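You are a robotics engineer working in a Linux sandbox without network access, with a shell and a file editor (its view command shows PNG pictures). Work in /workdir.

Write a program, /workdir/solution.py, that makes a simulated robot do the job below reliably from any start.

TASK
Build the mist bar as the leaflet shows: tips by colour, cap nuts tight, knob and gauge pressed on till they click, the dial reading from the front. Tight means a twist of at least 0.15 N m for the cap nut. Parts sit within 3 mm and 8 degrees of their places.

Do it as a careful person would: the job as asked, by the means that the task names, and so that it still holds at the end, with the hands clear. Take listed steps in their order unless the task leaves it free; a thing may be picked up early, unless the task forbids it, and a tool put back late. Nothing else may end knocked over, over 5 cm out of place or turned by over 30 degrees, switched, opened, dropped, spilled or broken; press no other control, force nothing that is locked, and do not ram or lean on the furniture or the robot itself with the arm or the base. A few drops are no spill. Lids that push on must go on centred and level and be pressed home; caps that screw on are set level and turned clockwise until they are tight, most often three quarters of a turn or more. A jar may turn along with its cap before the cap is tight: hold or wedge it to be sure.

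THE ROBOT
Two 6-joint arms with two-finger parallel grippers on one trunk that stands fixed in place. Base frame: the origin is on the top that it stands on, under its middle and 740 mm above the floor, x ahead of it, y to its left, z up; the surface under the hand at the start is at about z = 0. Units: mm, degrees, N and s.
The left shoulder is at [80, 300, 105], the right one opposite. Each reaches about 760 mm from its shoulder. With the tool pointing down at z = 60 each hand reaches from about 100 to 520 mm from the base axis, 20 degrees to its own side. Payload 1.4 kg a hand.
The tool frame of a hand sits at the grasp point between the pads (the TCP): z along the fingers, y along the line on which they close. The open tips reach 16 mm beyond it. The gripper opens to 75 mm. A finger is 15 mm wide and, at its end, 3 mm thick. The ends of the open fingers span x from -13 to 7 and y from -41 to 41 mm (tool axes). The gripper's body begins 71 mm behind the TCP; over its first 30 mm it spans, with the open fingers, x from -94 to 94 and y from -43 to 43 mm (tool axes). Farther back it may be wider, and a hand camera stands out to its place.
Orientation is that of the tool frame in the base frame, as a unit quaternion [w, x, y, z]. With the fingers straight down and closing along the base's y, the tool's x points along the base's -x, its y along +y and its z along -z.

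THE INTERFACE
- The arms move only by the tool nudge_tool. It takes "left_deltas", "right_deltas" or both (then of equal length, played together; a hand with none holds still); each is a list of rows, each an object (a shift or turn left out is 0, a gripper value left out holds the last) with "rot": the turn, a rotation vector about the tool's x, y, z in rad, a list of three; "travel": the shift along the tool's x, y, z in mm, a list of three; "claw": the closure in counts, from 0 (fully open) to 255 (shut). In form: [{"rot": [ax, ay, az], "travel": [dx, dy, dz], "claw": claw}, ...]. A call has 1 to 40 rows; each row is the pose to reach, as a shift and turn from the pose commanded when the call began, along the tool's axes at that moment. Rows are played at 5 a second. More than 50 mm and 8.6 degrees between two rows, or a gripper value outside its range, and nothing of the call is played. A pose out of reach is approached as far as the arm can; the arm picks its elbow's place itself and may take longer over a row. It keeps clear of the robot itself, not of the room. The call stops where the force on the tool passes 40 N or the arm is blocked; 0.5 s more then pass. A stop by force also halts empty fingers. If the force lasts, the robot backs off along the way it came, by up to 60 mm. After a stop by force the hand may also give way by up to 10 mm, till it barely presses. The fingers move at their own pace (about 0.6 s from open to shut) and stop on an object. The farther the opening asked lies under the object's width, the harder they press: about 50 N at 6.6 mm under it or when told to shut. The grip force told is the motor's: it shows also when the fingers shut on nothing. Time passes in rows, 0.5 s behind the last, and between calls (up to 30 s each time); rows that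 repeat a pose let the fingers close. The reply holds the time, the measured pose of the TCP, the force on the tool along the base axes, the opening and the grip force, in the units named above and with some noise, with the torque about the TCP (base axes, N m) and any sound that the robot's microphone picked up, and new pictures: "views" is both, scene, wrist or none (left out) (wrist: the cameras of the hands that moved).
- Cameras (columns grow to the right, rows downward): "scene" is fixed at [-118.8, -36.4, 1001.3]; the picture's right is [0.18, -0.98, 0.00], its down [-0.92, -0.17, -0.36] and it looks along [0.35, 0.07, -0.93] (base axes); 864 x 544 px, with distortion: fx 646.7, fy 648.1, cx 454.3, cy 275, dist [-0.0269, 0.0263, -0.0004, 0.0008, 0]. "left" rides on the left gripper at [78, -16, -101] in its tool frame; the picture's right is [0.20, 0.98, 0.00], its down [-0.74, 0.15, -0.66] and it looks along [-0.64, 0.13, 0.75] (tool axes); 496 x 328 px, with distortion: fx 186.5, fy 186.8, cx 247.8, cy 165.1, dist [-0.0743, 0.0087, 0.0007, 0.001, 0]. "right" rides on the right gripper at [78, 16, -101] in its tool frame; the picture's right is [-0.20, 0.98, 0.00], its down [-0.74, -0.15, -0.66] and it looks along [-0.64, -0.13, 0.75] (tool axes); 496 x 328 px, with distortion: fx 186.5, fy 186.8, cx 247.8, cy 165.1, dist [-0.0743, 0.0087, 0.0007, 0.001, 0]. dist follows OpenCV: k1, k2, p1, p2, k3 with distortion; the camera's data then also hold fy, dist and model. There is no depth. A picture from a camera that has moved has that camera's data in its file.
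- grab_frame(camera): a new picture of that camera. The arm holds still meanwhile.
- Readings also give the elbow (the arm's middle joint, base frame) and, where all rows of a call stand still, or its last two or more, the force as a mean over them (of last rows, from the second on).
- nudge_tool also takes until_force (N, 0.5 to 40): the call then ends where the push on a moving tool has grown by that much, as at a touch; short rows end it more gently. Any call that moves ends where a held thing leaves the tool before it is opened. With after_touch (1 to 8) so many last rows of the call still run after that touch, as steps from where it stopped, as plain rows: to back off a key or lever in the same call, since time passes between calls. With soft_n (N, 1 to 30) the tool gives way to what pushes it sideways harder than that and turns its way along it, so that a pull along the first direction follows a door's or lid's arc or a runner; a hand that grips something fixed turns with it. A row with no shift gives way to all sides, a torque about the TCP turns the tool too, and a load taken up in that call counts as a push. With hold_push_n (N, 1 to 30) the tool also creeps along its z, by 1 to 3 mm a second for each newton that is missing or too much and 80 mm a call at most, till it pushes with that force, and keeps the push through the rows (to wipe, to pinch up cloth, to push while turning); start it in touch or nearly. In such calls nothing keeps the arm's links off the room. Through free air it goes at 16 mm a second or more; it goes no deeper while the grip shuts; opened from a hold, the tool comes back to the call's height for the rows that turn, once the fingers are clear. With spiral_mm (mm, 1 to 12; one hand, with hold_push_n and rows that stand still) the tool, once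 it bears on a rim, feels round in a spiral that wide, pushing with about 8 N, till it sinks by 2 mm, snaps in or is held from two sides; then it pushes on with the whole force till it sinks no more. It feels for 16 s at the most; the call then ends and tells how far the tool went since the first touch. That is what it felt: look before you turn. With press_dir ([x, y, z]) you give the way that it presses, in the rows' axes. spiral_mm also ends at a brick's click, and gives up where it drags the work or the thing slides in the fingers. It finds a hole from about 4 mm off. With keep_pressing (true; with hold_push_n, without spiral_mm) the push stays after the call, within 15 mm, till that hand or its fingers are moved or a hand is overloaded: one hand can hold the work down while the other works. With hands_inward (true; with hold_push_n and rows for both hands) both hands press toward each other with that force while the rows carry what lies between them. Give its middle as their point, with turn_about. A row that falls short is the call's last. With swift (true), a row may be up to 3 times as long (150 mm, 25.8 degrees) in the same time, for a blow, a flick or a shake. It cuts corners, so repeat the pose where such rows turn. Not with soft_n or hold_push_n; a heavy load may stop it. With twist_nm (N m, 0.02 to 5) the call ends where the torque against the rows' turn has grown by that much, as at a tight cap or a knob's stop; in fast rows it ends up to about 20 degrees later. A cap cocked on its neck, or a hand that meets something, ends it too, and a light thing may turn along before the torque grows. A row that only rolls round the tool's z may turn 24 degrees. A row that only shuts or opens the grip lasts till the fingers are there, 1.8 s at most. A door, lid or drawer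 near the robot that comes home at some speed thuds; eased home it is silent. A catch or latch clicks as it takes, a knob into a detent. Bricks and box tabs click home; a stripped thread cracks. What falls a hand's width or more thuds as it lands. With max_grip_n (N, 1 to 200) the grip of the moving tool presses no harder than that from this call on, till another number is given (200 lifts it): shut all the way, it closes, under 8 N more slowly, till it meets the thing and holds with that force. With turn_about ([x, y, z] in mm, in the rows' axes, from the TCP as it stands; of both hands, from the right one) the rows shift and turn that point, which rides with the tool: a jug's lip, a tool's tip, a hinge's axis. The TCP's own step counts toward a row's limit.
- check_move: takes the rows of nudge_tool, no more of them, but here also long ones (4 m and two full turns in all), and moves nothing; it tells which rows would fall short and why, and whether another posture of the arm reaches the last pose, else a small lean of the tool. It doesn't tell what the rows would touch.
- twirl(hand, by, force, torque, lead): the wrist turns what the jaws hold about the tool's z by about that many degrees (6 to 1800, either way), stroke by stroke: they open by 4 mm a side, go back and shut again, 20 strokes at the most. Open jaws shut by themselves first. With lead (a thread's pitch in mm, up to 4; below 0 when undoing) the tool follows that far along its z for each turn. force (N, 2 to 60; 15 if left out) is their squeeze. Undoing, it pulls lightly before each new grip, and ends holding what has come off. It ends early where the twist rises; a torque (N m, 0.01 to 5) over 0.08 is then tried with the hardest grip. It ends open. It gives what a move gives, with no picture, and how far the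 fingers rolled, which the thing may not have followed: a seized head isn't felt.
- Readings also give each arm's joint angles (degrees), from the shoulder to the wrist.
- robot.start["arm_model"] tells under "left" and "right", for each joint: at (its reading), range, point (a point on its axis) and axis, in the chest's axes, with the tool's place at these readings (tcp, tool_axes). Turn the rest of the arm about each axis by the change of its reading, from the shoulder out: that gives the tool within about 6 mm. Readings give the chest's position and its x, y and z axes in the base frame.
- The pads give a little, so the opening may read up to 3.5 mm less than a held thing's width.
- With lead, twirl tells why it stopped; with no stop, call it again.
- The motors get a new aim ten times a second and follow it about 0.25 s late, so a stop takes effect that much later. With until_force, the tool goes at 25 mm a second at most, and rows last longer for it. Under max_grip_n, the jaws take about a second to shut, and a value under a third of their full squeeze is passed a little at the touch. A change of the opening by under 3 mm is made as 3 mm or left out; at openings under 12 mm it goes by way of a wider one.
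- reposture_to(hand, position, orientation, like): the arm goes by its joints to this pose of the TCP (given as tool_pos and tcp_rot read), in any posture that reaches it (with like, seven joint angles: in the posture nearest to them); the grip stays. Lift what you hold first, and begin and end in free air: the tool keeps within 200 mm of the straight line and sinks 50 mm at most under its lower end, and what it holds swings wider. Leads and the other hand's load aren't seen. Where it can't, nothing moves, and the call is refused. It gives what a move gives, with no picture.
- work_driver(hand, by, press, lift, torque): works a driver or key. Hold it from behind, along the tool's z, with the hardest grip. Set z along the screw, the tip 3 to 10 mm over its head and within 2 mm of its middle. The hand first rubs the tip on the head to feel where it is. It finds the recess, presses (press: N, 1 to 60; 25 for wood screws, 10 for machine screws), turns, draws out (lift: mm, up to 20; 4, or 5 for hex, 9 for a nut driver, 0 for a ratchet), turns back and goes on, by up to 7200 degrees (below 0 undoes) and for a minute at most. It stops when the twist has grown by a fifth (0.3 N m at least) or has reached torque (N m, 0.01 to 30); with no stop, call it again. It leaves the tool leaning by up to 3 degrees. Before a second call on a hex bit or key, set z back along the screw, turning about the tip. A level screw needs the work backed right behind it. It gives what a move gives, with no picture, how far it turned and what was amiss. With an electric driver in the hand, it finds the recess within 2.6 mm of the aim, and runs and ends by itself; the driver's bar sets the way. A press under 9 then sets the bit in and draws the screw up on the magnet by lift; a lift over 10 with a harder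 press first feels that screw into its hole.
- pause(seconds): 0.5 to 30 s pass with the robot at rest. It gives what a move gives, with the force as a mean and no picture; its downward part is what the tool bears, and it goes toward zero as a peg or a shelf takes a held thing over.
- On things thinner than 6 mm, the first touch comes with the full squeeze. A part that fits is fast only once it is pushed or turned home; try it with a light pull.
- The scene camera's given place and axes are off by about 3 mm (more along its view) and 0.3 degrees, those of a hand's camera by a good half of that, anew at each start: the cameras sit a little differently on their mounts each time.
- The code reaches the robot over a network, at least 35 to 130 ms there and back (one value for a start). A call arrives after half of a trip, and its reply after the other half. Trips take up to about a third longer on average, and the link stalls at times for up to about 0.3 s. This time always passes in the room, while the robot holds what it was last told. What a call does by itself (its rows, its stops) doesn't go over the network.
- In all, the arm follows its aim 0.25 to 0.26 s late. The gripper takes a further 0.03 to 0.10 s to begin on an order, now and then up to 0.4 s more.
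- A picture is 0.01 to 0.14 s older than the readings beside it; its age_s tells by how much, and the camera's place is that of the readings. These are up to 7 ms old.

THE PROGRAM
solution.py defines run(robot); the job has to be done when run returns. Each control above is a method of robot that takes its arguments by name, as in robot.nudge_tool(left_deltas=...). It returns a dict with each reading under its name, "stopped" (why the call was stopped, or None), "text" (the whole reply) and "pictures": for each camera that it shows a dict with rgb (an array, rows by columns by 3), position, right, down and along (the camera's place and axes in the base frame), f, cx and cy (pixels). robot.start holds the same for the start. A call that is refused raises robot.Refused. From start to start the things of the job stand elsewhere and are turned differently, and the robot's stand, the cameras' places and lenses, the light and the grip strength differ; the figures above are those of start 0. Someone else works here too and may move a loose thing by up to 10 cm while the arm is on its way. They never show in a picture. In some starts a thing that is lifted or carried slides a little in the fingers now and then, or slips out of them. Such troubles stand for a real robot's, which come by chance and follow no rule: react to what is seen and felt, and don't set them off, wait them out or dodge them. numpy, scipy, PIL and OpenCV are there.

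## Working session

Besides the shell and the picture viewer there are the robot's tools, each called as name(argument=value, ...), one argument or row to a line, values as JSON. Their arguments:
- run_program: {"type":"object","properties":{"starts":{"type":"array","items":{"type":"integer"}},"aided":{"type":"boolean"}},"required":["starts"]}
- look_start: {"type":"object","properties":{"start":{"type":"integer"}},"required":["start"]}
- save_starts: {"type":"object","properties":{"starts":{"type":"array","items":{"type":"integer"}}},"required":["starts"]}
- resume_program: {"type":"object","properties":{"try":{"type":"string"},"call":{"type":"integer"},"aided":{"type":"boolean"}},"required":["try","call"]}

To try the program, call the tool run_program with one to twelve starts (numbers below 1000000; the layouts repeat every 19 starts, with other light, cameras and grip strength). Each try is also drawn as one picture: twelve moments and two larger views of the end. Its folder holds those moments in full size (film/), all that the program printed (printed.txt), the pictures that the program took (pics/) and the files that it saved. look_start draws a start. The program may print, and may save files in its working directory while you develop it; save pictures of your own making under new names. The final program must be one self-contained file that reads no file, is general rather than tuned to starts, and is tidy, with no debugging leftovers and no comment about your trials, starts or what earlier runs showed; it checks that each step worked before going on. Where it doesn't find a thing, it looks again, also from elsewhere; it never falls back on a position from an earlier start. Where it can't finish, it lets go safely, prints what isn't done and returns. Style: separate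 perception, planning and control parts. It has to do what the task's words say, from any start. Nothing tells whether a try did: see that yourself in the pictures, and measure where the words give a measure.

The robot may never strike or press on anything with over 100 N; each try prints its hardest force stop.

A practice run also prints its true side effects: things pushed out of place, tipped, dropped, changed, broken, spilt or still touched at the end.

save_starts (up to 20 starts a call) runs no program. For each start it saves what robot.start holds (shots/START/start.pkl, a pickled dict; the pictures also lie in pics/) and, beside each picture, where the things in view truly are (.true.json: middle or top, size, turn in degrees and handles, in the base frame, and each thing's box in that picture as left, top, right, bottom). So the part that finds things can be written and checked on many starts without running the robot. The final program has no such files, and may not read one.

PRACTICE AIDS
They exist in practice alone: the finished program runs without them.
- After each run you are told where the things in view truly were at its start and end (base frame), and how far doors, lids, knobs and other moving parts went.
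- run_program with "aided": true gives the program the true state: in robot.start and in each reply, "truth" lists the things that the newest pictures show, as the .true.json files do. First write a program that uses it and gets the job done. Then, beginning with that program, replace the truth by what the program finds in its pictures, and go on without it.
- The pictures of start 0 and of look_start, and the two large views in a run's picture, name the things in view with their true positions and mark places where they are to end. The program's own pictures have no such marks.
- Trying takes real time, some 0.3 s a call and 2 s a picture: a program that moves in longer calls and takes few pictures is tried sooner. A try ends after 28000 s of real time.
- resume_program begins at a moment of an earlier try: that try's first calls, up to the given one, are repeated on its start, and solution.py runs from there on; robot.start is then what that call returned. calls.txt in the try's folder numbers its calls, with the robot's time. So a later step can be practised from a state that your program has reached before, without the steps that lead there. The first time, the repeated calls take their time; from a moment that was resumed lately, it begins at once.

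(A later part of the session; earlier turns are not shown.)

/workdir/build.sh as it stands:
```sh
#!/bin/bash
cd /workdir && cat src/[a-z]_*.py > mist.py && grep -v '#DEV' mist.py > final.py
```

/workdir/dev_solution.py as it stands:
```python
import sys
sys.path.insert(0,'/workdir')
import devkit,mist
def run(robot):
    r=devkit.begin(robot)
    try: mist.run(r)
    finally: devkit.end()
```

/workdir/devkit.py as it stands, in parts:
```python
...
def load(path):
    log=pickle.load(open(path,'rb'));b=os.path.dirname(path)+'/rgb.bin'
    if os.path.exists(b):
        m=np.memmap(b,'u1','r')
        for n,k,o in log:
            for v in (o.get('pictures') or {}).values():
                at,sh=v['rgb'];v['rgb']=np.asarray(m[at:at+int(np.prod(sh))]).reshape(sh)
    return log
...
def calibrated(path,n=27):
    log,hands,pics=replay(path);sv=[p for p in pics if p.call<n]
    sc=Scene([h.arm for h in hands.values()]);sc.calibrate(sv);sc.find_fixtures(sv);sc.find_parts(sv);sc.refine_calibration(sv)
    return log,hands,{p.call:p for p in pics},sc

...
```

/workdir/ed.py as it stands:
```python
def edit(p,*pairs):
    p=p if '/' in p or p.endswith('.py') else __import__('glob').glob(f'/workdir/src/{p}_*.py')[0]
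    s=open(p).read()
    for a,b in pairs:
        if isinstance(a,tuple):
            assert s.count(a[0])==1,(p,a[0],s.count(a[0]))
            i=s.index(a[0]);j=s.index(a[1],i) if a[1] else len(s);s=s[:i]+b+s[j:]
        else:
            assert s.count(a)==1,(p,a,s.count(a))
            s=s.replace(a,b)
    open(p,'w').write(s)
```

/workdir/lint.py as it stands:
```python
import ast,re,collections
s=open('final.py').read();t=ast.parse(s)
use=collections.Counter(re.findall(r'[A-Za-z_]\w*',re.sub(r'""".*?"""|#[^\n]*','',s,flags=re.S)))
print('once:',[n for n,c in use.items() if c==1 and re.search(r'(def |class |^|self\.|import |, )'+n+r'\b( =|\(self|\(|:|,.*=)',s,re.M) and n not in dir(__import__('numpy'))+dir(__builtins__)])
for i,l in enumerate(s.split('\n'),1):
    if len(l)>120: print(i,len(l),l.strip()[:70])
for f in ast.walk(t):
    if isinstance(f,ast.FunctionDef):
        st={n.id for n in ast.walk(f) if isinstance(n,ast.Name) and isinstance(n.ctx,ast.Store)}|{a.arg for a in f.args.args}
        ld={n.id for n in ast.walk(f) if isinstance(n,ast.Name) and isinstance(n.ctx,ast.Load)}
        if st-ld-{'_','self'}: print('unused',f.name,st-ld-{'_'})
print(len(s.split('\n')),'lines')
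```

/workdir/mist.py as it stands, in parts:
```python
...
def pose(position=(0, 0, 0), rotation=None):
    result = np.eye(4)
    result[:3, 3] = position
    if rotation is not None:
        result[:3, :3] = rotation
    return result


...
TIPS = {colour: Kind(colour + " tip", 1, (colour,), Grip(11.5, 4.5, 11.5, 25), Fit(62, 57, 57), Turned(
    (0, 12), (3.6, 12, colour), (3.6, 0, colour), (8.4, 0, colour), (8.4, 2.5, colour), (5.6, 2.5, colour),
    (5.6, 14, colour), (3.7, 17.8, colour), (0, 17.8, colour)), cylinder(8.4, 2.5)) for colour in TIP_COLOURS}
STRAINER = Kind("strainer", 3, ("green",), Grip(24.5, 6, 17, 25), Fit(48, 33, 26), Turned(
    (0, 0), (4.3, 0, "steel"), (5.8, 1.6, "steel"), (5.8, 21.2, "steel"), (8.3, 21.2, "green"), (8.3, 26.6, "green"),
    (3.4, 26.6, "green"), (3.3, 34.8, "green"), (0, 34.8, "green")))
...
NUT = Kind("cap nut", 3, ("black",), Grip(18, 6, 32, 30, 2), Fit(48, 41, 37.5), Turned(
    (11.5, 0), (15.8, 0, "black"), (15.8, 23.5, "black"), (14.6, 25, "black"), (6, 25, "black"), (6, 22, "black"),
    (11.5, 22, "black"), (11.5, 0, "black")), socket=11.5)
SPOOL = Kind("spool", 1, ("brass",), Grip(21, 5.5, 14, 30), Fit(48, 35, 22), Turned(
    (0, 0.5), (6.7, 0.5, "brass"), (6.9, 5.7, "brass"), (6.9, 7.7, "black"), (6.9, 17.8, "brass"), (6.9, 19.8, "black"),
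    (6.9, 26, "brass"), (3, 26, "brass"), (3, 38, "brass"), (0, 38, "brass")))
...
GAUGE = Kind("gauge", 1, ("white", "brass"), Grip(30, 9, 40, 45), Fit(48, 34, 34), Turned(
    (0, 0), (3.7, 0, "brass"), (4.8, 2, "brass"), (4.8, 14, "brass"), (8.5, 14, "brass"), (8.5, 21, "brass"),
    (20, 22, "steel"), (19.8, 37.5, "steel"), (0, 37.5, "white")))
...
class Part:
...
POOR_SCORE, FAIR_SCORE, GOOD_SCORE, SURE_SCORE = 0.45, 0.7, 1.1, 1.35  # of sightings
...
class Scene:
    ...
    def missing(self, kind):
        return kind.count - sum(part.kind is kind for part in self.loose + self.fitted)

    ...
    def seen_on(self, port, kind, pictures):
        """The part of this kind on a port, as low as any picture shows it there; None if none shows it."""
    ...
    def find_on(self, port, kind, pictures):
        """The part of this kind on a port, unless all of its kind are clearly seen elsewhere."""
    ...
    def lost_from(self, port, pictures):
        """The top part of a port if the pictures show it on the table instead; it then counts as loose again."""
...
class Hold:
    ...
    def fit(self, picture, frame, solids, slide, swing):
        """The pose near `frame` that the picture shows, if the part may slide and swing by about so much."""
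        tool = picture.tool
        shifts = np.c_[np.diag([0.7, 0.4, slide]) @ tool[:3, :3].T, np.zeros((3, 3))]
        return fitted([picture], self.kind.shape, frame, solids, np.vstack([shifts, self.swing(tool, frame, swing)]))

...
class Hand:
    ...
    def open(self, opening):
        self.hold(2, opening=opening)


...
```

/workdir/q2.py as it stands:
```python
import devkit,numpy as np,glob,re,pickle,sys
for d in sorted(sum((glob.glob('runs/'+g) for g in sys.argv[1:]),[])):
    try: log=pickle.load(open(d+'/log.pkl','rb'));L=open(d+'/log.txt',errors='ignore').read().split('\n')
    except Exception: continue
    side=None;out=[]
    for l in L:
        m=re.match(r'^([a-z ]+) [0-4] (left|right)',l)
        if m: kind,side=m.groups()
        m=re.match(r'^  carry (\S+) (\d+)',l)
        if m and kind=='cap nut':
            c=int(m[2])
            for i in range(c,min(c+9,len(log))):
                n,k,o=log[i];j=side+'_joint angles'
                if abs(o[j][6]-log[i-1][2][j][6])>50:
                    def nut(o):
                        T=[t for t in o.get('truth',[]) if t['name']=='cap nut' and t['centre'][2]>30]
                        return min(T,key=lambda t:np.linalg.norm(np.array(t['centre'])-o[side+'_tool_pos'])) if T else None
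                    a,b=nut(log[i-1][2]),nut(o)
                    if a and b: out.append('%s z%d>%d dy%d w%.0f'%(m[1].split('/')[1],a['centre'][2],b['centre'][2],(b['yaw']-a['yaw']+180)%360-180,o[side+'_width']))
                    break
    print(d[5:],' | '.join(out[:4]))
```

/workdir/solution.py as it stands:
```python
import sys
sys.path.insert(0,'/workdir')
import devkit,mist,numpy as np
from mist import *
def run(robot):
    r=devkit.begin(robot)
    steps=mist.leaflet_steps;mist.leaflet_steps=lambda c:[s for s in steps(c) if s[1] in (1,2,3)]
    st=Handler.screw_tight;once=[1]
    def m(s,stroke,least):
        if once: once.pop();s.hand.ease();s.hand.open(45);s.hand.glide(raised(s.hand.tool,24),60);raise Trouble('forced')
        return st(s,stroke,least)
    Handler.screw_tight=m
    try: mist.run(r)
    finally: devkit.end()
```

View /workdir/tmp/m.png

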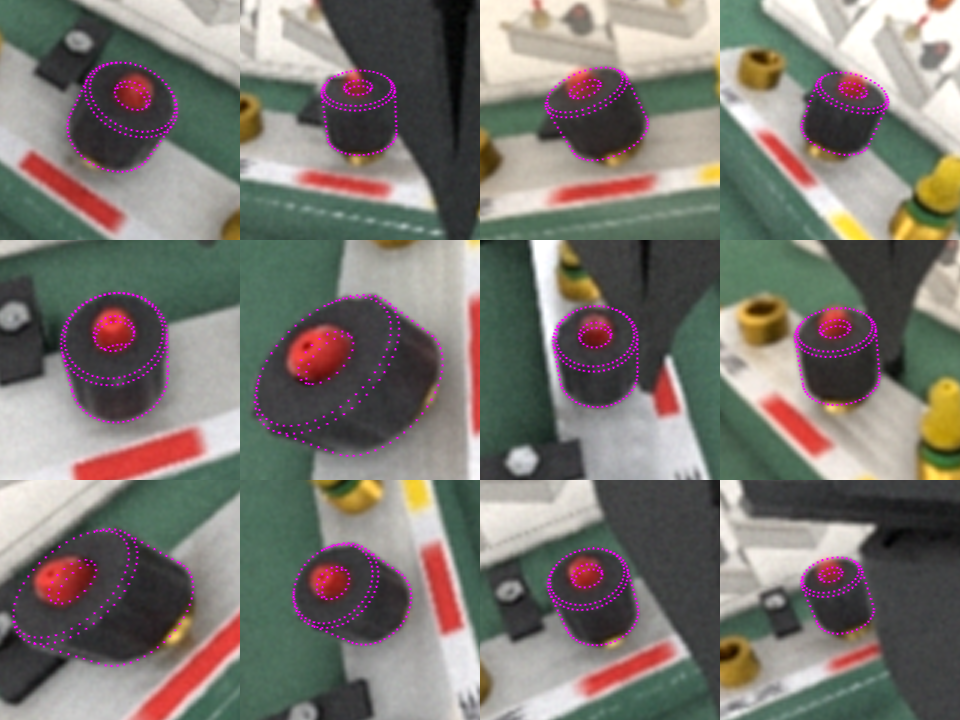

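```bash
cd /workdir; grep -n "def seen_on" -A30 src/e_things.py | cut -c1-140 | tail -20; python - <<'EOF'
from ed import edit
edit('e',
 ('''        return min(parts, default=None, key=lambda part: part.pose[2, 3])
''','''        lowest = min(parts, default=None, key=lambda part: part.pose[2, 3])
        return lowest and Part(kind, lowest.pose, max(part.score for part in parts))
'''),
 (('    def find_on(','    def lost_from('),'''    def find_on(self, port, kind, pictures):
        """The part of this kind on a port, unless all of its kind are seen as well or better elsewhere."""
        part = self.seen_on(port, kind, pictures)
        if part and not self.missing(kind):
            weakest = min((other for other in self.loose if other.kind is kind), key=lambda other: other.score)
            if part.score < weakest.score + 0.1:
                return None
            self.loose.remove(weakest)
        return part

'''))
EOF
./build.sh; python lint.py; cat > q4.py <<'EOF'
import pickle,mist,devkit,glob
from mist import *
mist.trace=lambda *a:None
for n in (4,8,12):
    s,pics=pickle.load(open('tmp/q3_%d.pkl'%n,'rb'))
    f=lambda port,k:(lambda p:p and (round(p.score,2),round(p.pose[2,3]-k.fit.seat,1)))(s.seen_on(port,k,pics))
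    print(f(1,NUT),f(2,NUT),f(3,NUT),f(0,SPOOL),f(4,GAUGE))
for run in sorted(glob.glob('runs/034*'))[:6]:
    log,hands,pics,s=devkit.calibrated(run+'/log.pkl');pics=[p for c,p in pics.items() if c<27]
    f=lambda port,k:(lambda p:p and (round(p.score,2),round(p.pose[2,3]-k.fit.seat,1)))(s.seen_on(port,k,pics))
    print(run,f(0,SPOOL),f(4,GAUGE),f(2,STRAINER),f(2,TIPS['yellow']),[round(p.score,2) for p in s.loose if p.kind is SPOOL])
EOF
OMP_NUM_THREADS=1 python q4.py
```

```text
361-        return min(parts, default=None, key=lambda part: part.pose[2, 3])
362-
363-    def find_on(self, port, kind, pictures):
364-        """The part of this kind on a port, unless all of its kind are clearly seen elsewhere."""
365-        weakest = min((part for part in self.loose if part.kind is kind), default=None, key=lambda part: part.score)
366-        if not self.missing(kind) and weakest.score > GOOD_SCORE:
367-            return None
368-        part = self.seen_on(port, kind, pictures)
369-        if part and not self.missing(kind):
370-            if part.score < weakest.score:
371-                return None
372-            self.loose.remove(weakest)
373-        return part
374-
375-    def lost_from(self, port, pictures):
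376-        """The top part of a port if the pictures show it on the table instead; it then counts as loose again."""
377-        stack, loose = self.stacks[port], self.loose
378-        self.stacks[port] = stack[:-1]
379-        if stack and not self.seen_on(port, stack[-1].kind, pictures):
380-            self.find_parts(pictures)
once: ['run']
2514 lines
(1.44, np.float64(4.7)) None None (1.27, np.float64(-2.2)) None
(1.56, np.float64(4.5)) None None (1.08, np.float64(-4.4)) None
(1.53, np.float64(4.5)) None None (1.12, np.float64(-5.1)) None
runs/034_start31 (1.33, np.float64(-2.2)) (0.93, np.float64(-5.8)) None None [1.22]
runs/034_start32 (1.23, np.float64(-4.5)) None None None [1.21]
runs/034_start33 (1.2, np.float64(-1.7)) None None None [1.12]
runs/034_start34 (1.09, np.float64(-1.4)) None None None [1.33]
runs/034_start35 (1.22, np.float64(-1.6)) (1.01, np.float64(-6.7)) None None [1.35]
runs/034_start36 (1.2, np.float64(-2.2)) None None None [1.28]
```

```bash
cd /workdir; python - <<'EOF'
from ed import edit
edit('e',
 ('"""The part of this kind on a port, unless all of its kind are seen as well or better elsewhere."""','"""The part of this kind on a port, unless all of its kind are seen elsewhere."""'),
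 ('''            if part.score < weakest.score + 0.1:
''','''            if part.score < weakest.score or weakest.score > GOOD_SCORE and part.score < SURE_SCORE:
'''))
EOF
./build.sh; python lint.py; cp -r src bak/src_1300; cp dev_solution.py solution.py; cat > ok.py <<'EOF'
# judges aided dev runs from the truth in the log
import sys,glob,pickle,re,numpy as np
for d in sorted(sum((glob.glob('runs/'+g) for g in sys.argv[1:]),[])):
    L=open(d+'/log.txt',errors='ignore').read()
    homes=re.findall(r'home\? (T\S*(?: \S+ \S+)?) ?(t\d+)? ?(z\S+)? yaw (\S+)',L)
    print(d[5:],len(homes),'homes;',len(re.findall('TROUBLE',L)),'troubles;',len(re.findall('LOOK AGAIN',L)),'looks;',[h for h in homes if h[0]=='T?' or int(h[1][1:])>4][:3],homes[-1][3])
EOF
df -h /workdir | tail -1; du -sh runs
```

```text
once: ['run']
2514 lines
/dev/vda        252G   21G   62G  25% /
18G	runs
```

run_program(
  starts=[61,62,63,64,65,66,67,68,69,70],
  aided=true,
)

```text
start 61: the program ran to its end; ended at 1427 s after 797 calls; force stops 0; side effects: none; picture: runs/044_start61/film.png
truly, at the start (base frame, mm): green strainer middle [166.0, -16.0, 18.0], turned 154.0 degrees; black seal middle [232.0, 195.0, 14.0], turned -90.0 degrees; red spray tip middle [285.0, -338.0, 13.0], turned -60.0 degrees; green strainer middle [171.0, 225.0, 18.0], turned -173.0 degrees; black seal middle [232.0, 140.0, 14.0], turned -90.0 degrees; yellow spray tip middle [232.0, -261.0, 13.0], turned -101.0 degrees; green strainer middle [101.0, 19.0, 18.0], turned 72.0 degrees; black seal middle [232.0, 85.0, 14.0], turned -90.0 degrees; blue spray tip middle [257.0, -290.0, 13.0], turned -60.0 degrees; cap nut middle [257.0, -1.0, 13.0], turned -85.0 degrees; cap nut middle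 [271.0, -58.0, 13.0], turned -109.0 degrees; cap nut middle [213.0, -58.0, 13.0], turned -73.0 degrees; orange valve knob middle [282.0, 307.0, 9.0], turned 5.0 degrees; pressure gauge middle [329.0, -294.0, 23.0], turned -60.0 degrees; tip board middle [284.0, -274.0, 7.0], turned -60.0 degrees; strainer board middle [258.0, 140.0, 9.0], turned -90.0 degrees
truly, at the end (base frame, mm): red spray tip middle [377.0, 0.0, 66.0], turned -4.0 degrees; yellow spray tip middle [377.0, -61.0, 66.0], turned -118.0 degrees; blue spray tip middle [377.0, -120.0, 66.0], turned 60.0 degrees; cap nut middle [377.0, 0.0, 51.0], turned -146.0 degrees; cap nut middle [377.0, -120.0, 51.0], turned -132.0 degrees; cap nut middle [377.0, -60.0, 51.0], turned -98.0 degrees; orange valve knob middle [377.0, 65.0, 57.0], turned -38.0 degrees; pressure gauge middle [377.0, -185.0, 53.0], turned -90.0 degrees; tip board middle [284.0, -274.0, 7.0], turned -60.0 degrees; strainer board middle [258.0, 140.0, 9.0], turned -90.0 degrees
Trying again, as the knob is not where it was.

start 62: the program ran to its end; ended at 1325 s after 797 calls; force stops 0; side effects: none; picture: runs/044_start62/film.png
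truly, at the start (base frame, mm): green strainer middle [104.0, 122.0, 18.0], turned -28.0 degrees; black seal middle [264.0, 201.0, 14.0], turned -97.0 degrees; red spray tip middle [191.0, -348.0, 13.0], turned -86.0 degrees; green strainer middle [384.0, 146.0, 18.0], turned -149.0 degrees; yellow spray tip middle [202.0, -261.0, 13.0], turned -166.0 degrees; green strainer middle [462.0, 92.0, 18.0], turned -54.0 degrees; blue spray tip middle [187.0, -293.0, 13.0], turned -86.0 degrees; brass valve spool middle [119.0, -121.0, 19.0], turned 176.0 degrees; cap nut middle [247.0, 1.0, 13.0], turned -138.0 degrees; cap nut middle [276.0, -61.0, 13.0], turned -79.0 degrees; cap nut middle [211.0, -89.0, 13.0], turned -100.0 degrees; orange valve knob middle [494.0, 164.0, 9.0], turned 89.0 degrees; pressure gauge middle [250.0, -329.0, 23.0], turned -86.0 degrees; tip board middle [219.0, -291.0, 7.0], turned -86.0 degrees; strainer board middle [282.0, 143.0, 9.0], turned -97.0 degrees; leaflet middle [599.0, -139.0, 133.0], turned -90.0 degrees
truly, at the end (base frame, mm): red spray tip middle [376.0, 0.0, 66.0], turned -104.0 degrees; yellow spray tip middle [377.0, -60.0, 66.0], turned -111.0 degrees; blue spray tip middle [377.0, -120.0, 66.0], turned -70.0 degrees; cap nut middle [377.0, 0.0, 51.0], turned -158.0 degrees; cap nut middle [377.0, -60.0, 51.0], turned -146.0 degrees; cap nut middle [377.0, -120.0, 51.0], turned -76.0 degrees; orange valve knob middle [377.0, 65.0, 57.0], turned 59.0 degrees; pressure gauge middle [377.0, -185.0, 53.0], turned -90.0 degrees; tip board middle [219.0, -291.0, 7.0], turned -86.0 degrees; strainer board middle [282.0, 144.0, 9.0], turned -97.0 degrees; leaflet middle [599.0, -139.0, 133.0], turned -90.0 degrees

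start 63: the program ran to its end; ended at 1335 s after 752 calls; force stops 0; side effects: none; picture: runs/044_start63/film.png
truly, at the start (base frame, mm): green strainer middle [219.0, 121.0, 18.0], turned -95.0 degrees; black seal middle [174.0, 294.0, 14.0], turned -68.0 degrees; red spray tip middle [187.0, -241.0, 13.0], turned -101.0 degrees; green strainer middle [413.0, 38.0, 18.0], turned -81.0 degrees; black seal middle [195.0, 243.0, 14.0], turned -68.0 degrees; green strainer middle [253.0, 95.0, 18.0], turned 175.0 degrees; black seal middle [216.0, 193.0, 14.0], turned -68.0 degrees; blue spray tip middle [197.0, -187.0, 13.0], turned -101.0 degrees; cap nut middle [294.0, 94.0, 13.0], turned -87.0 degrees; cap nut middle [237.0, 39.0, 13.0], turned -72.0 degrees; cap nut middle [291.0, -59.0, 13.0], turned -107.0 degrees; orange valve knob middle [360.0, 413.0, 9.0], turned -179.0 degrees; pressure gauge middle [249.0, -237.0, 23.0], turned -101.0 degrees; strainer board middle [219.0, 253.0, 9.0], turned -68.0 degrees; tip board middle [229.0, -193.0, 7.0], turned -101.0 degrees; leaflet middle [560.0, 137.0, 133.0], turned -85.0 degrees
truly, at the end (base frame, mm): red spray tip middle [377.0, 100.0, 66.0], turned -161.0 degrees; yellow spray tip middle [377.0, 40.0, 66.0], turned -77.0 degrees; blue spray tip middle [376.0, -20.0, 66.0], turned -72.0 degrees; cap nut middle [377.0, 40.0, 51.0], turned -131.0 degrees; cap nut middle [377.0, 100.0, 51.0], turned -107.0 degrees; cap nut middle [377.0, -20.0, 51.0], turned -146.0 degrees; orange valve knob middle [377.0, 165.0, 57.0], turned 135.0 degrees; pressure gauge middle [377.0, -85.0, 53.0], turned -89.0 degrees; strainer board middle [219.0, 253.0, 9.0], turned -68.0 degrees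; tip board middle [229.0, -193.0, 7.0], turned -101.0 degrees; leaflet middle [560.0, 137.0, 133.0], turned -85.0 degrees

start 64: the program ran to its end; ended at 1242 s after 704 calls; force stops 0; side effects: none; picture: runs/044_start64/film.png
truly, at the start (base frame, mm): green strainer middle [107.0, 180.0, 18.0], turned -64.0 degrees; red spray tip middle [319.0, -384.0, 13.0], turned -112.0 degrees; green strainer middle [362.0, 184.0, 18.0], turned -144.0 degrees; yellow spray tip middle [211.0, -136.0, 9.0], turned 85.0 degrees; green strainer middle [82.0, 113.0, 18.0], turned -75.0 degrees; blue spray tip middle [355.0, -333.0, 13.0], turned -68.0 degrees; brass valve spool middle [221.0, -239.0, 19.0], turned -146.0 degrees; cap nut middle [295.0, -1.0, 13.0], turned -99.0 degrees; cap nut middle [270.0, -59.0, 13.0], turned 16.0 degrees; cap nut middle [296.0, -198.0, 13.0], turned -112.0 degrees; orange valve knob middle [427.0, 153.0, 9.0], turned 162.0 degrees; pressure gauge middle [381.0, -393.0, 23.0], turned -112.0 degrees; tip board middle [369.0, -345.0, 7.0], turned -112.0 degrees; strainer board middle [258.0, 140.0, 9.0], turned -90.0 degrees; leaflet middle [609.0, 18.0, 133.0], turned -90.0 degrees
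truly, at the end (base frame, mm): red spray tip middle [376.0, 0.0, 66.0], turned -74.0 degrees; yellow spray tip middle [377.0, -60.0, 66.0], turned 64.0 degrees; blue spray tip middle [377.0, -120.0, 66.0], turned -84.0 degrees; cap nut middle [377.0, 0.0, 51.0], turned -159.0 degrees; cap nut middle [377.0, -60.0, 51.0], turned -53.0 degrees; cap nut middle [377.0, -120.0, 51.0], turned -127.0 degrees; orange valve knob middle [377.0, 65.0, 57.0], turned 148.0 degrees; pressure gauge middle [377.0, -185.0, 53.0], turned -90.0 degrees; tip board middle [369.0, -345.0, 7.0], turned -112.0 degrees; strainer board middle [258.0, 140.0, 9.0], turned -90.0 degrees

start 65: the program ran to its end; ended at 1232 s after 698 calls; force stops 0; side effects: none; picture: runs/044_start65/film.png
truly, at the start (base frame, mm): green strainer middle [469.0, 177.0, 18.0], turned -158.0 degrees; red spray tip middle [228.0, -423.0, 13.0], turned -100.0 degrees; green strainer middle [132.0, 39.0, 18.0], turned -40.0 degrees; black seal middle [199.0, 101.0, 14.0], turned -95.0 degrees; yellow spray tip middle [234.0, -297.0, 13.0], turned 76.0 degrees; green strainer middle [366.0, 161.0, 18.0], turned 31.0 degrees; black seal middle [194.0, 46.0, 14.0], turned -95.0 degrees; blue spray tip middle [227.0, -355.0, 13.0], turned -165.0 degrees; brass valve spool middle [273.0, -75.0, 19.0], turned 56.0 degrees; cap nut middle [180.0, -43.0, 13.0], turned -85.0 degrees; cap nut middle [232.0, -229.0, 13.0], turned 95.0 degrees; cap nut middle [224.0, -142.0, 13.0], turned -87.0 degrees; orange valve knob middle [400.0, 78.0, 9.0], turned -121.0 degrees; pressure gauge middle [290.0, -419.0, 23.0], turned -100.0 degrees; tip board middle [269.0, -374.0, 7.0], turned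 -100.0 degrees; leaflet middle [564.0, -186.0, 133.0], turned -88.0 degrees
truly, at the end (base frame, mm): red spray tip middle [326.0, -50.0, 66.0], turned 5.0 degrees; yellow spray tip middle [326.0, -110.0, 66.0], turned 132.0 degrees; blue spray tip middle [327.0, -170.0, 66.0], turned -84.0 degrees; cap nut middle [327.0, -50.0, 51.0], turned -178.0 degrees; cap nut middle [327.0, -170.0, 51.0], turned 122.0 degrees; cap nut middle [327.0, -110.0, 51.0], turned -144.0 degrees; orange valve knob middle [327.0, 15.0, 57.0], turned -106.0 degrees; pressure gauge middle [327.0, -235.0, 53.0], turned -90.0 degrees; tip board middle [269.0, -374.0, 7.0], turned -100.0 degrees; strainer board middle [225.0, 98.0, 9.0], turned -95.0 degrees; leaflet middle [564.0, -186.0, 133.0], turned -88.0 degrees

start 66: the program ran to its end; ended at 1154 s after 701 calls; force stops 0; side effects: none; picture: runs/044_start66/film.png
truly, at the start (base frame, mm): green strainer middle [252.0, 205.0, 18.0], turned -67.0 degrees; black seal middle [216.0, 115.0, 14.0], turned -67.0 degrees; red spray tip middle [205.0, -439.0, 13.0], turned 17.0 degrees; green strainer middle [396.0, 164.0, 18.0], turned -158.0 degrees; black seal middle [237.0, 64.0, 14.0], turned -67.0 degrees; yellow spray tip middle [203.0, -328.0, 13.0], turned 32.0 degrees; black seal middle [258.0, 13.0, 14.0], turned -67.0 degrees; blue spray tip middle [204.0, -398.0, 13.0], turned -84.0 degrees; brass valve spool middle [307.0, -159.0, 19.0], turned -63.0 degrees; cap nut middle [263.0, -217.0, 13.0], turned -68.0 degrees; orange valve knob middle [378.0, 79.0, 9.0], turned 92.0 degrees; pressure gauge middle [267.0, -432.0, 23.0], turned -84.0 degrees; leaflet middle [535.0, -208.0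, 133.0], turned -95.0 degrees; tip board middle [235.0, -395.0, 7.0], turned -84.0 degrees; strainer board middle [261.0, 74.0, 9.0], turned -67.0 degrees
truly, at the end (base frame, mm): red spray tip middle [377.0, -100.0, 66.0], turned -168.0 degrees; yellow spray tip middle [377.0, -160.0, 66.0], turned 42.0 degrees; blue spray tip middle [377.0, -220.0, 66.0], turned -28.0 degrees; cap nut middle [377.0, -160.0, 51.0], turned -121.0 degrees; cap nut middle [377.0, -100.0, 51.0], turned -130.0 degrees; cap nut middle [377.0, -220.0, 51.0], turned -150.0 degrees; orange valve knob middle [377.0, -35.0, 57.0], turned 77.0 degrees; pressure gauge middle [377.0, -285.0, 53.0], turned -90.0 degrees; tip board middle [235.0, -395.0, 7.0], turned -84.0 degrees; strainer board middle [261.0, 74.0, 9.0], turned -67.0 degrees; leaflet middle [535.0, -208.0, 133.0], turned -95.0 degrees

start 67: the program ran to its end; ended at 1164 s after 696 calls; force stops 0; side effects: none; picture: runs/044_start67/film.png
truly, at the start (base frame, mm): green strainer middle [148.0, -101.0, 18.0], turned -56.0 degrees; black seal middle [251.0, 93.0, 14.0], turned -92.0 degrees; red spray tip middle [276.0, -444.0, 13.0], turned -70.0 degrees; green strainer middle [167.0, -56.0, 18.0], turned -111.0 degrees; black seal middle [249.0, 38.0, 14.0], turned -92.0 degrees; yellow spray tip middle [260.0, -350.0, 13.0], turned -156.0 degrees; green strainer middle [274.0, -85.0, 18.0], turned -6.0 degrees; black seal middle [247.0, -16.0, 14.0], turned -92.0 degrees; blue spray tip middle [257.0, -393.0, 13.0], turned -70.0 degrees; brass valve spool middle [165.0, -490.0, 19.0], turned 0.0 degrees; cap nut middle [213.0, -118.0, 13.0], turned -106.0 degrees; cap nut middle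 [301.0, -144.0, 13.0], turned 164.0 degrees; cap nut middle [288.0, -231.0, 13.0], turned 135.0 degrees; orange valve knob middle [470.0, 128.0, 9.0], turned 179.0 degrees; pressure gauge middle [327.0, -410.0, 23.0], turned -70.0 degrees; tip board middle [287.0, -382.0, 7.0], turned -70.0 degrees
truly, at the end (base frame, mm): red spray tip middle [376.0, -100.0, 66.0], turned -73.0 degrees; yellow spray tip middle [377.0, -160.0, 66.0], turned -102.0 degrees; blue spray tip middle [377.0, -220.0, 66.0], turned -87.0 degrees; cap nut middle [377.0, -220.0, 51.0], turned -176.0 degrees; cap nut middle [377.0, -160.0, 51.0], turned 172.0 degrees; cap nut middle [377.0, -100.0, 51.0], turned 102.0 degrees; orange valve knob middle [377.0, -35.0, 57.0], turned 149.0 degrees; pressure gauge middle [377.0, -285.0, 53.0], turned -90.0 degrees; tip board middle [287.0, -382.0, 7.0], turned -70.0 degrees; strainer board middle [275.0, 37.0, 9.0], turned -92.0 degrees

start 68: the program ran to its end; ended at 1261 s after 729 calls; force stops 0; side effects: none; picture: runs/044_start68/film.png
truly, at the start (base frame, mm): green strainer middle [173.0, 456.0, 18.0], turned 79.0 degrees; black seal middle [242.0, 508.0, 14.0], turned -88.0 degrees; red spray tip middle [77.0, 101.0, 13.0], turned -110.0 degrees; green strainer middle [416.0, 314.0, 18.0], turned 137.0 degrees; black seal middle [245.0, 453.0, 14.0], turned -88.0 degrees; green strainer middle [302.0, 309.0, 18.0], turned 96.0 degrees; black seal middle [247.0, 398.0, 14.0], turned -88.0 degrees; blue spray tip middle [93.0, 140.0, 13.0], turned 11.0 degrees; brass valve spool middle [281.0, -41.0, 19.0], turned 169.0 degrees; cap nut middle [212.0, 319.0, 13.0], turned -75.0 degrees; cap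 nut middle [282.0, 247.0, 13.0], turned -100.0 degrees; cap nut middle [289.0, 188.0, 13.0], turned -57.0 degrees; orange valve knob middle [389.0, 567.0, 9.0], turned 23.0 degrees; pressure gauge middle [139.0, 94.0, 23.0], turned -110.0 degrees; strainer board middle [271.0, 454.0, 9.0], turned -88.0 degrees
truly, at the end (base frame, mm): red spray tip middle [377.0, 300.0, 66.0], turned -83.0 degrees; yellow spray tip middle [377.0, 240.0, 66.0], turned -55.0 degrees; blue spray tip middle [377.0, 180.0, 66.0], turned 118.0 degrees; cap nut middle [377.0, 180.0, 51.0], turned 158.0 degrees; cap nut middle [377.0, 300.0, 51.0], turned -161.0 degrees; cap nut middle [377.0, 240.0, 51.0], turned -109.0 degrees; orange valve knob middle [377.0, 365.0, 57.0], turned -7.0 degrees; pressure gauge middle [377.0, 115.0, 53.0], turned -90.0 degrees; strainer board middle [271.0, 454.0, 9.0], turned -88.0 degrees; tip board middle [126.0, 141.0, 7.0], turned -110.0 degrees; leaflet middle [587.0, 366.0, 133.0], turned -84.0 degrees
Trying again, as the cap nut is not where it was.

start 69: the program ran to its end; ended at 1208 s after 716 calls; force stops 0; side effects: none; picture: runs/044_start69/film.png
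truly, at the start (base frame, mm): green strainer middle [130.0, 136.0, 18.0], turned 43.0 degrees; black seal middle [199.0, 247.0, 14.0], turned -90.0 degrees; red spray tip middle [183.0, -313.0, 13.0], turned -87.0 degrees; green strainer middle [130.0, 0.0, 18.0], turned -113.0 degrees; black seal middle [199.0, 192.0, 14.0], turned -90.0 degrees; yellow spray tip middle [177.0, -203.0, 13.0], turned -87.0 degrees; green strainer middle [236.0, 87.0, 18.0], turned 176.0 degrees; black seal middle [199.0, 137.0, 14.0], turned -90.0 degrees; blue spray tip middle [180.0, -258.0, 13.0], turned -87.0 degrees; brass valve spool middle [147.0, -44.0, 19.0], turned 133.0 degrees; cap nut middle [204.0, 45.0, 13.0], turned 1.0 degrees; cap nut middle [256.0, -39.0, 13.0], turned -87.0 degrees; cap nut middle [243.0, -118.0, 13.0], turned -94.0 degrees; orange valve knob middle [335.0, 202.0, 9.0], turned 163.0 degrees; pressure gauge middle [242.0, -295.0, 23.0], turned -87.0 degrees; tip board middle [212.0, -256.0, 7.0], turned -87.0 degrees
truly, at the end (base frame, mm): red spray tip middle [326.0, 50.0, 66.0], turned 44.0 degrees; yellow spray tip middle [326.0, -10.0, 66.0], turned 2.0 degrees; blue spray tip middle [327.0, -70.0, 66.0], turned 54.0 degrees; cap nut middle [327.0, 50.0, 51.0], turned -27.0 degrees; cap nut middle [327.0, -10.0, 51.0], turned -94.0 degrees; cap nut middle [327.0, -70.0, 51.0], turned -90.0 degrees; orange valve knob middle [327.0, 115.0, 57.0], turned 88.0 degrees; pressure gauge middle [327.0, -135.0, 53.0], turned -90.0 degrees; tip board middle [212.0, -256.0, 7.0], turned -87.0 degrees; strainer board middle [225.0, 192.0, 9.0], turned -90.0 degrees

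start 70: the program ran to its end; ended at 1229 s after 714 calls; force stops 0; side effects: none; picture: runs/044_start70/film.png
truly, at the start (base frame, mm): green strainer middle [441.0, 40.0, 18.0], turned -13.0 degrees; red spray tip middle [271.0, -475.0, 13.0], turned -94.0 degrees; green strainer middle [136.0, -26.0, 18.0], turned 101.0 degrees; yellow spray tip middle [279.0, -365.0, 13.0], turned -94.0 degrees; green strainer middle [275.0, -79.0, 18.0], turned -15.0 degrees; blue spray tip middle [275.0, -420.0, 13.0], turned -94.0 degrees; brass valve spool middle [99.0, -37.0, 19.0], turned 170.0 degrees; cap nut middle [208.0, -103.0, 13.0], turned -116.0 degrees; cap nut middle [292.0, -138.0, 13.0], turned -106.0 degrees; cap nut middle [201.0, -172.0, 13.0], turned -69.0 degrees; orange valve knob middle [393.0, 122.0, 9.0], turned -57.0 degrees; pressure gauge middle [332.0, -464.0, 23.0], turned -94.0 degrees; leaflet middle [552.0, -276.0, 133.0], turned -97.0 degrees; tip board middle [307.0, -422.0, 7.0], turned -94.0 degrees; strainer board middle [258.0, 40.0, 9.0], turned -90.0 degrees
truly, at the end (base frame, mm): red spray tip middle [377.0, -100.0, 66.0], turned -99.0 degrees; yellow spray tip middle [376.0, -160.0, 66.0], turned -145.0 degrees; blue spray tip middle [377.0, -220.0, 66.0], turned -35.0 degrees; cap nut middle [377.0, -220.0, 51.0], turned -160.0 degrees; cap nut middle [377.0, -160.0, 51.0], turned -162.0 degrees; cap nut middle [377.0, -100.0, 51.0], turned -102.0 degrees; orange valve knob middle [377.0, -35.0, 57.0], turned -72.0 degrees; pressure gauge middle [377.0, -285.0, 53.0], turned -89.0 degrees; tip board middle [307.0, -422.0, 7.0], turned -94.0 degrees; leaflet middle [552.0, -276.0, 133.0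], turned -97.0 degrees; strainer board middle [258.0, 40.0, 9.0], turned -90.0 degrees
```

```bash
cd /workdir; python ok.py '044*'; python q2.py '044*' | cut -c1-110; ./build.sh; python lint.py; cp final.py solution.py; grep -n -i "trace(\|truth\|case(\|shot(\|snap(\|#DEV" solution.py; cp solution.py bak/final_044.py; ls runs | tail -3
```

```text
044_start61 15 homes; 1 troubles; 1 looks; [] -90
044_start62 15 homes; 0 troubles; 0 looks; [] -90
044_start63 15 homes; 0 troubles; 0 looks; [] -89
044_start64 15 homes; 0 troubles; 0 looks; [] -90
044_start65 15 homes; 0 troubles; 0 looks; [] -90
044_start66 15 homes; 0 troubles; 0 looks; [] -90
044_start67 15 homes; 0 troubles; 0 looks; [] -90
044_start68 15 homes; 1 troubles; 1 looks; [] -90
044_start69 15 homes; 0 troubles; 0 looks; [] -90
044_start70 15 homes; 0 troubles; 0 looks; [] -89
044_start61 10 z55>55 dy0 w41 | 10 z61>55 dy61 w31 | 0 z60>55 dy58 w31
044_start62 10 z55>55 dy0 w41 | 0 z61>61 dy89 w31
044_start63 0 z55>55 dy0 w41 | 10 z55>55 dy0 w41
044_start64 10 z55>55 dy0 w41 | 10 z55>55 dy0 w41
044_start65 0 z55>55 dy0 w41 | 0 z55>55 dy0 w41 | 0 z61>55 dy61 w31
044_start66 0 z60>55 dy60 w31 | 0 z55>55 dy0 w40
044_start67 0 z55>55 dy0 w40 | 0 z61>55 dy69 w31
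044_start68 0 z55>55 dy0 w41 | 0 z55>55 dy0 w41 | 0 z55>55 dy0 w41
044_start69 0 z55>55 dy0 w41 | 10 z66>55 dy57 w31 | 0 z61>55 dy71 w31
044_start70 0 z55>55 dy0 w41 | 0 z60>55 dy52 w31
once: ['run']
2514 lines
044_start68
044_start69
044_start70
```

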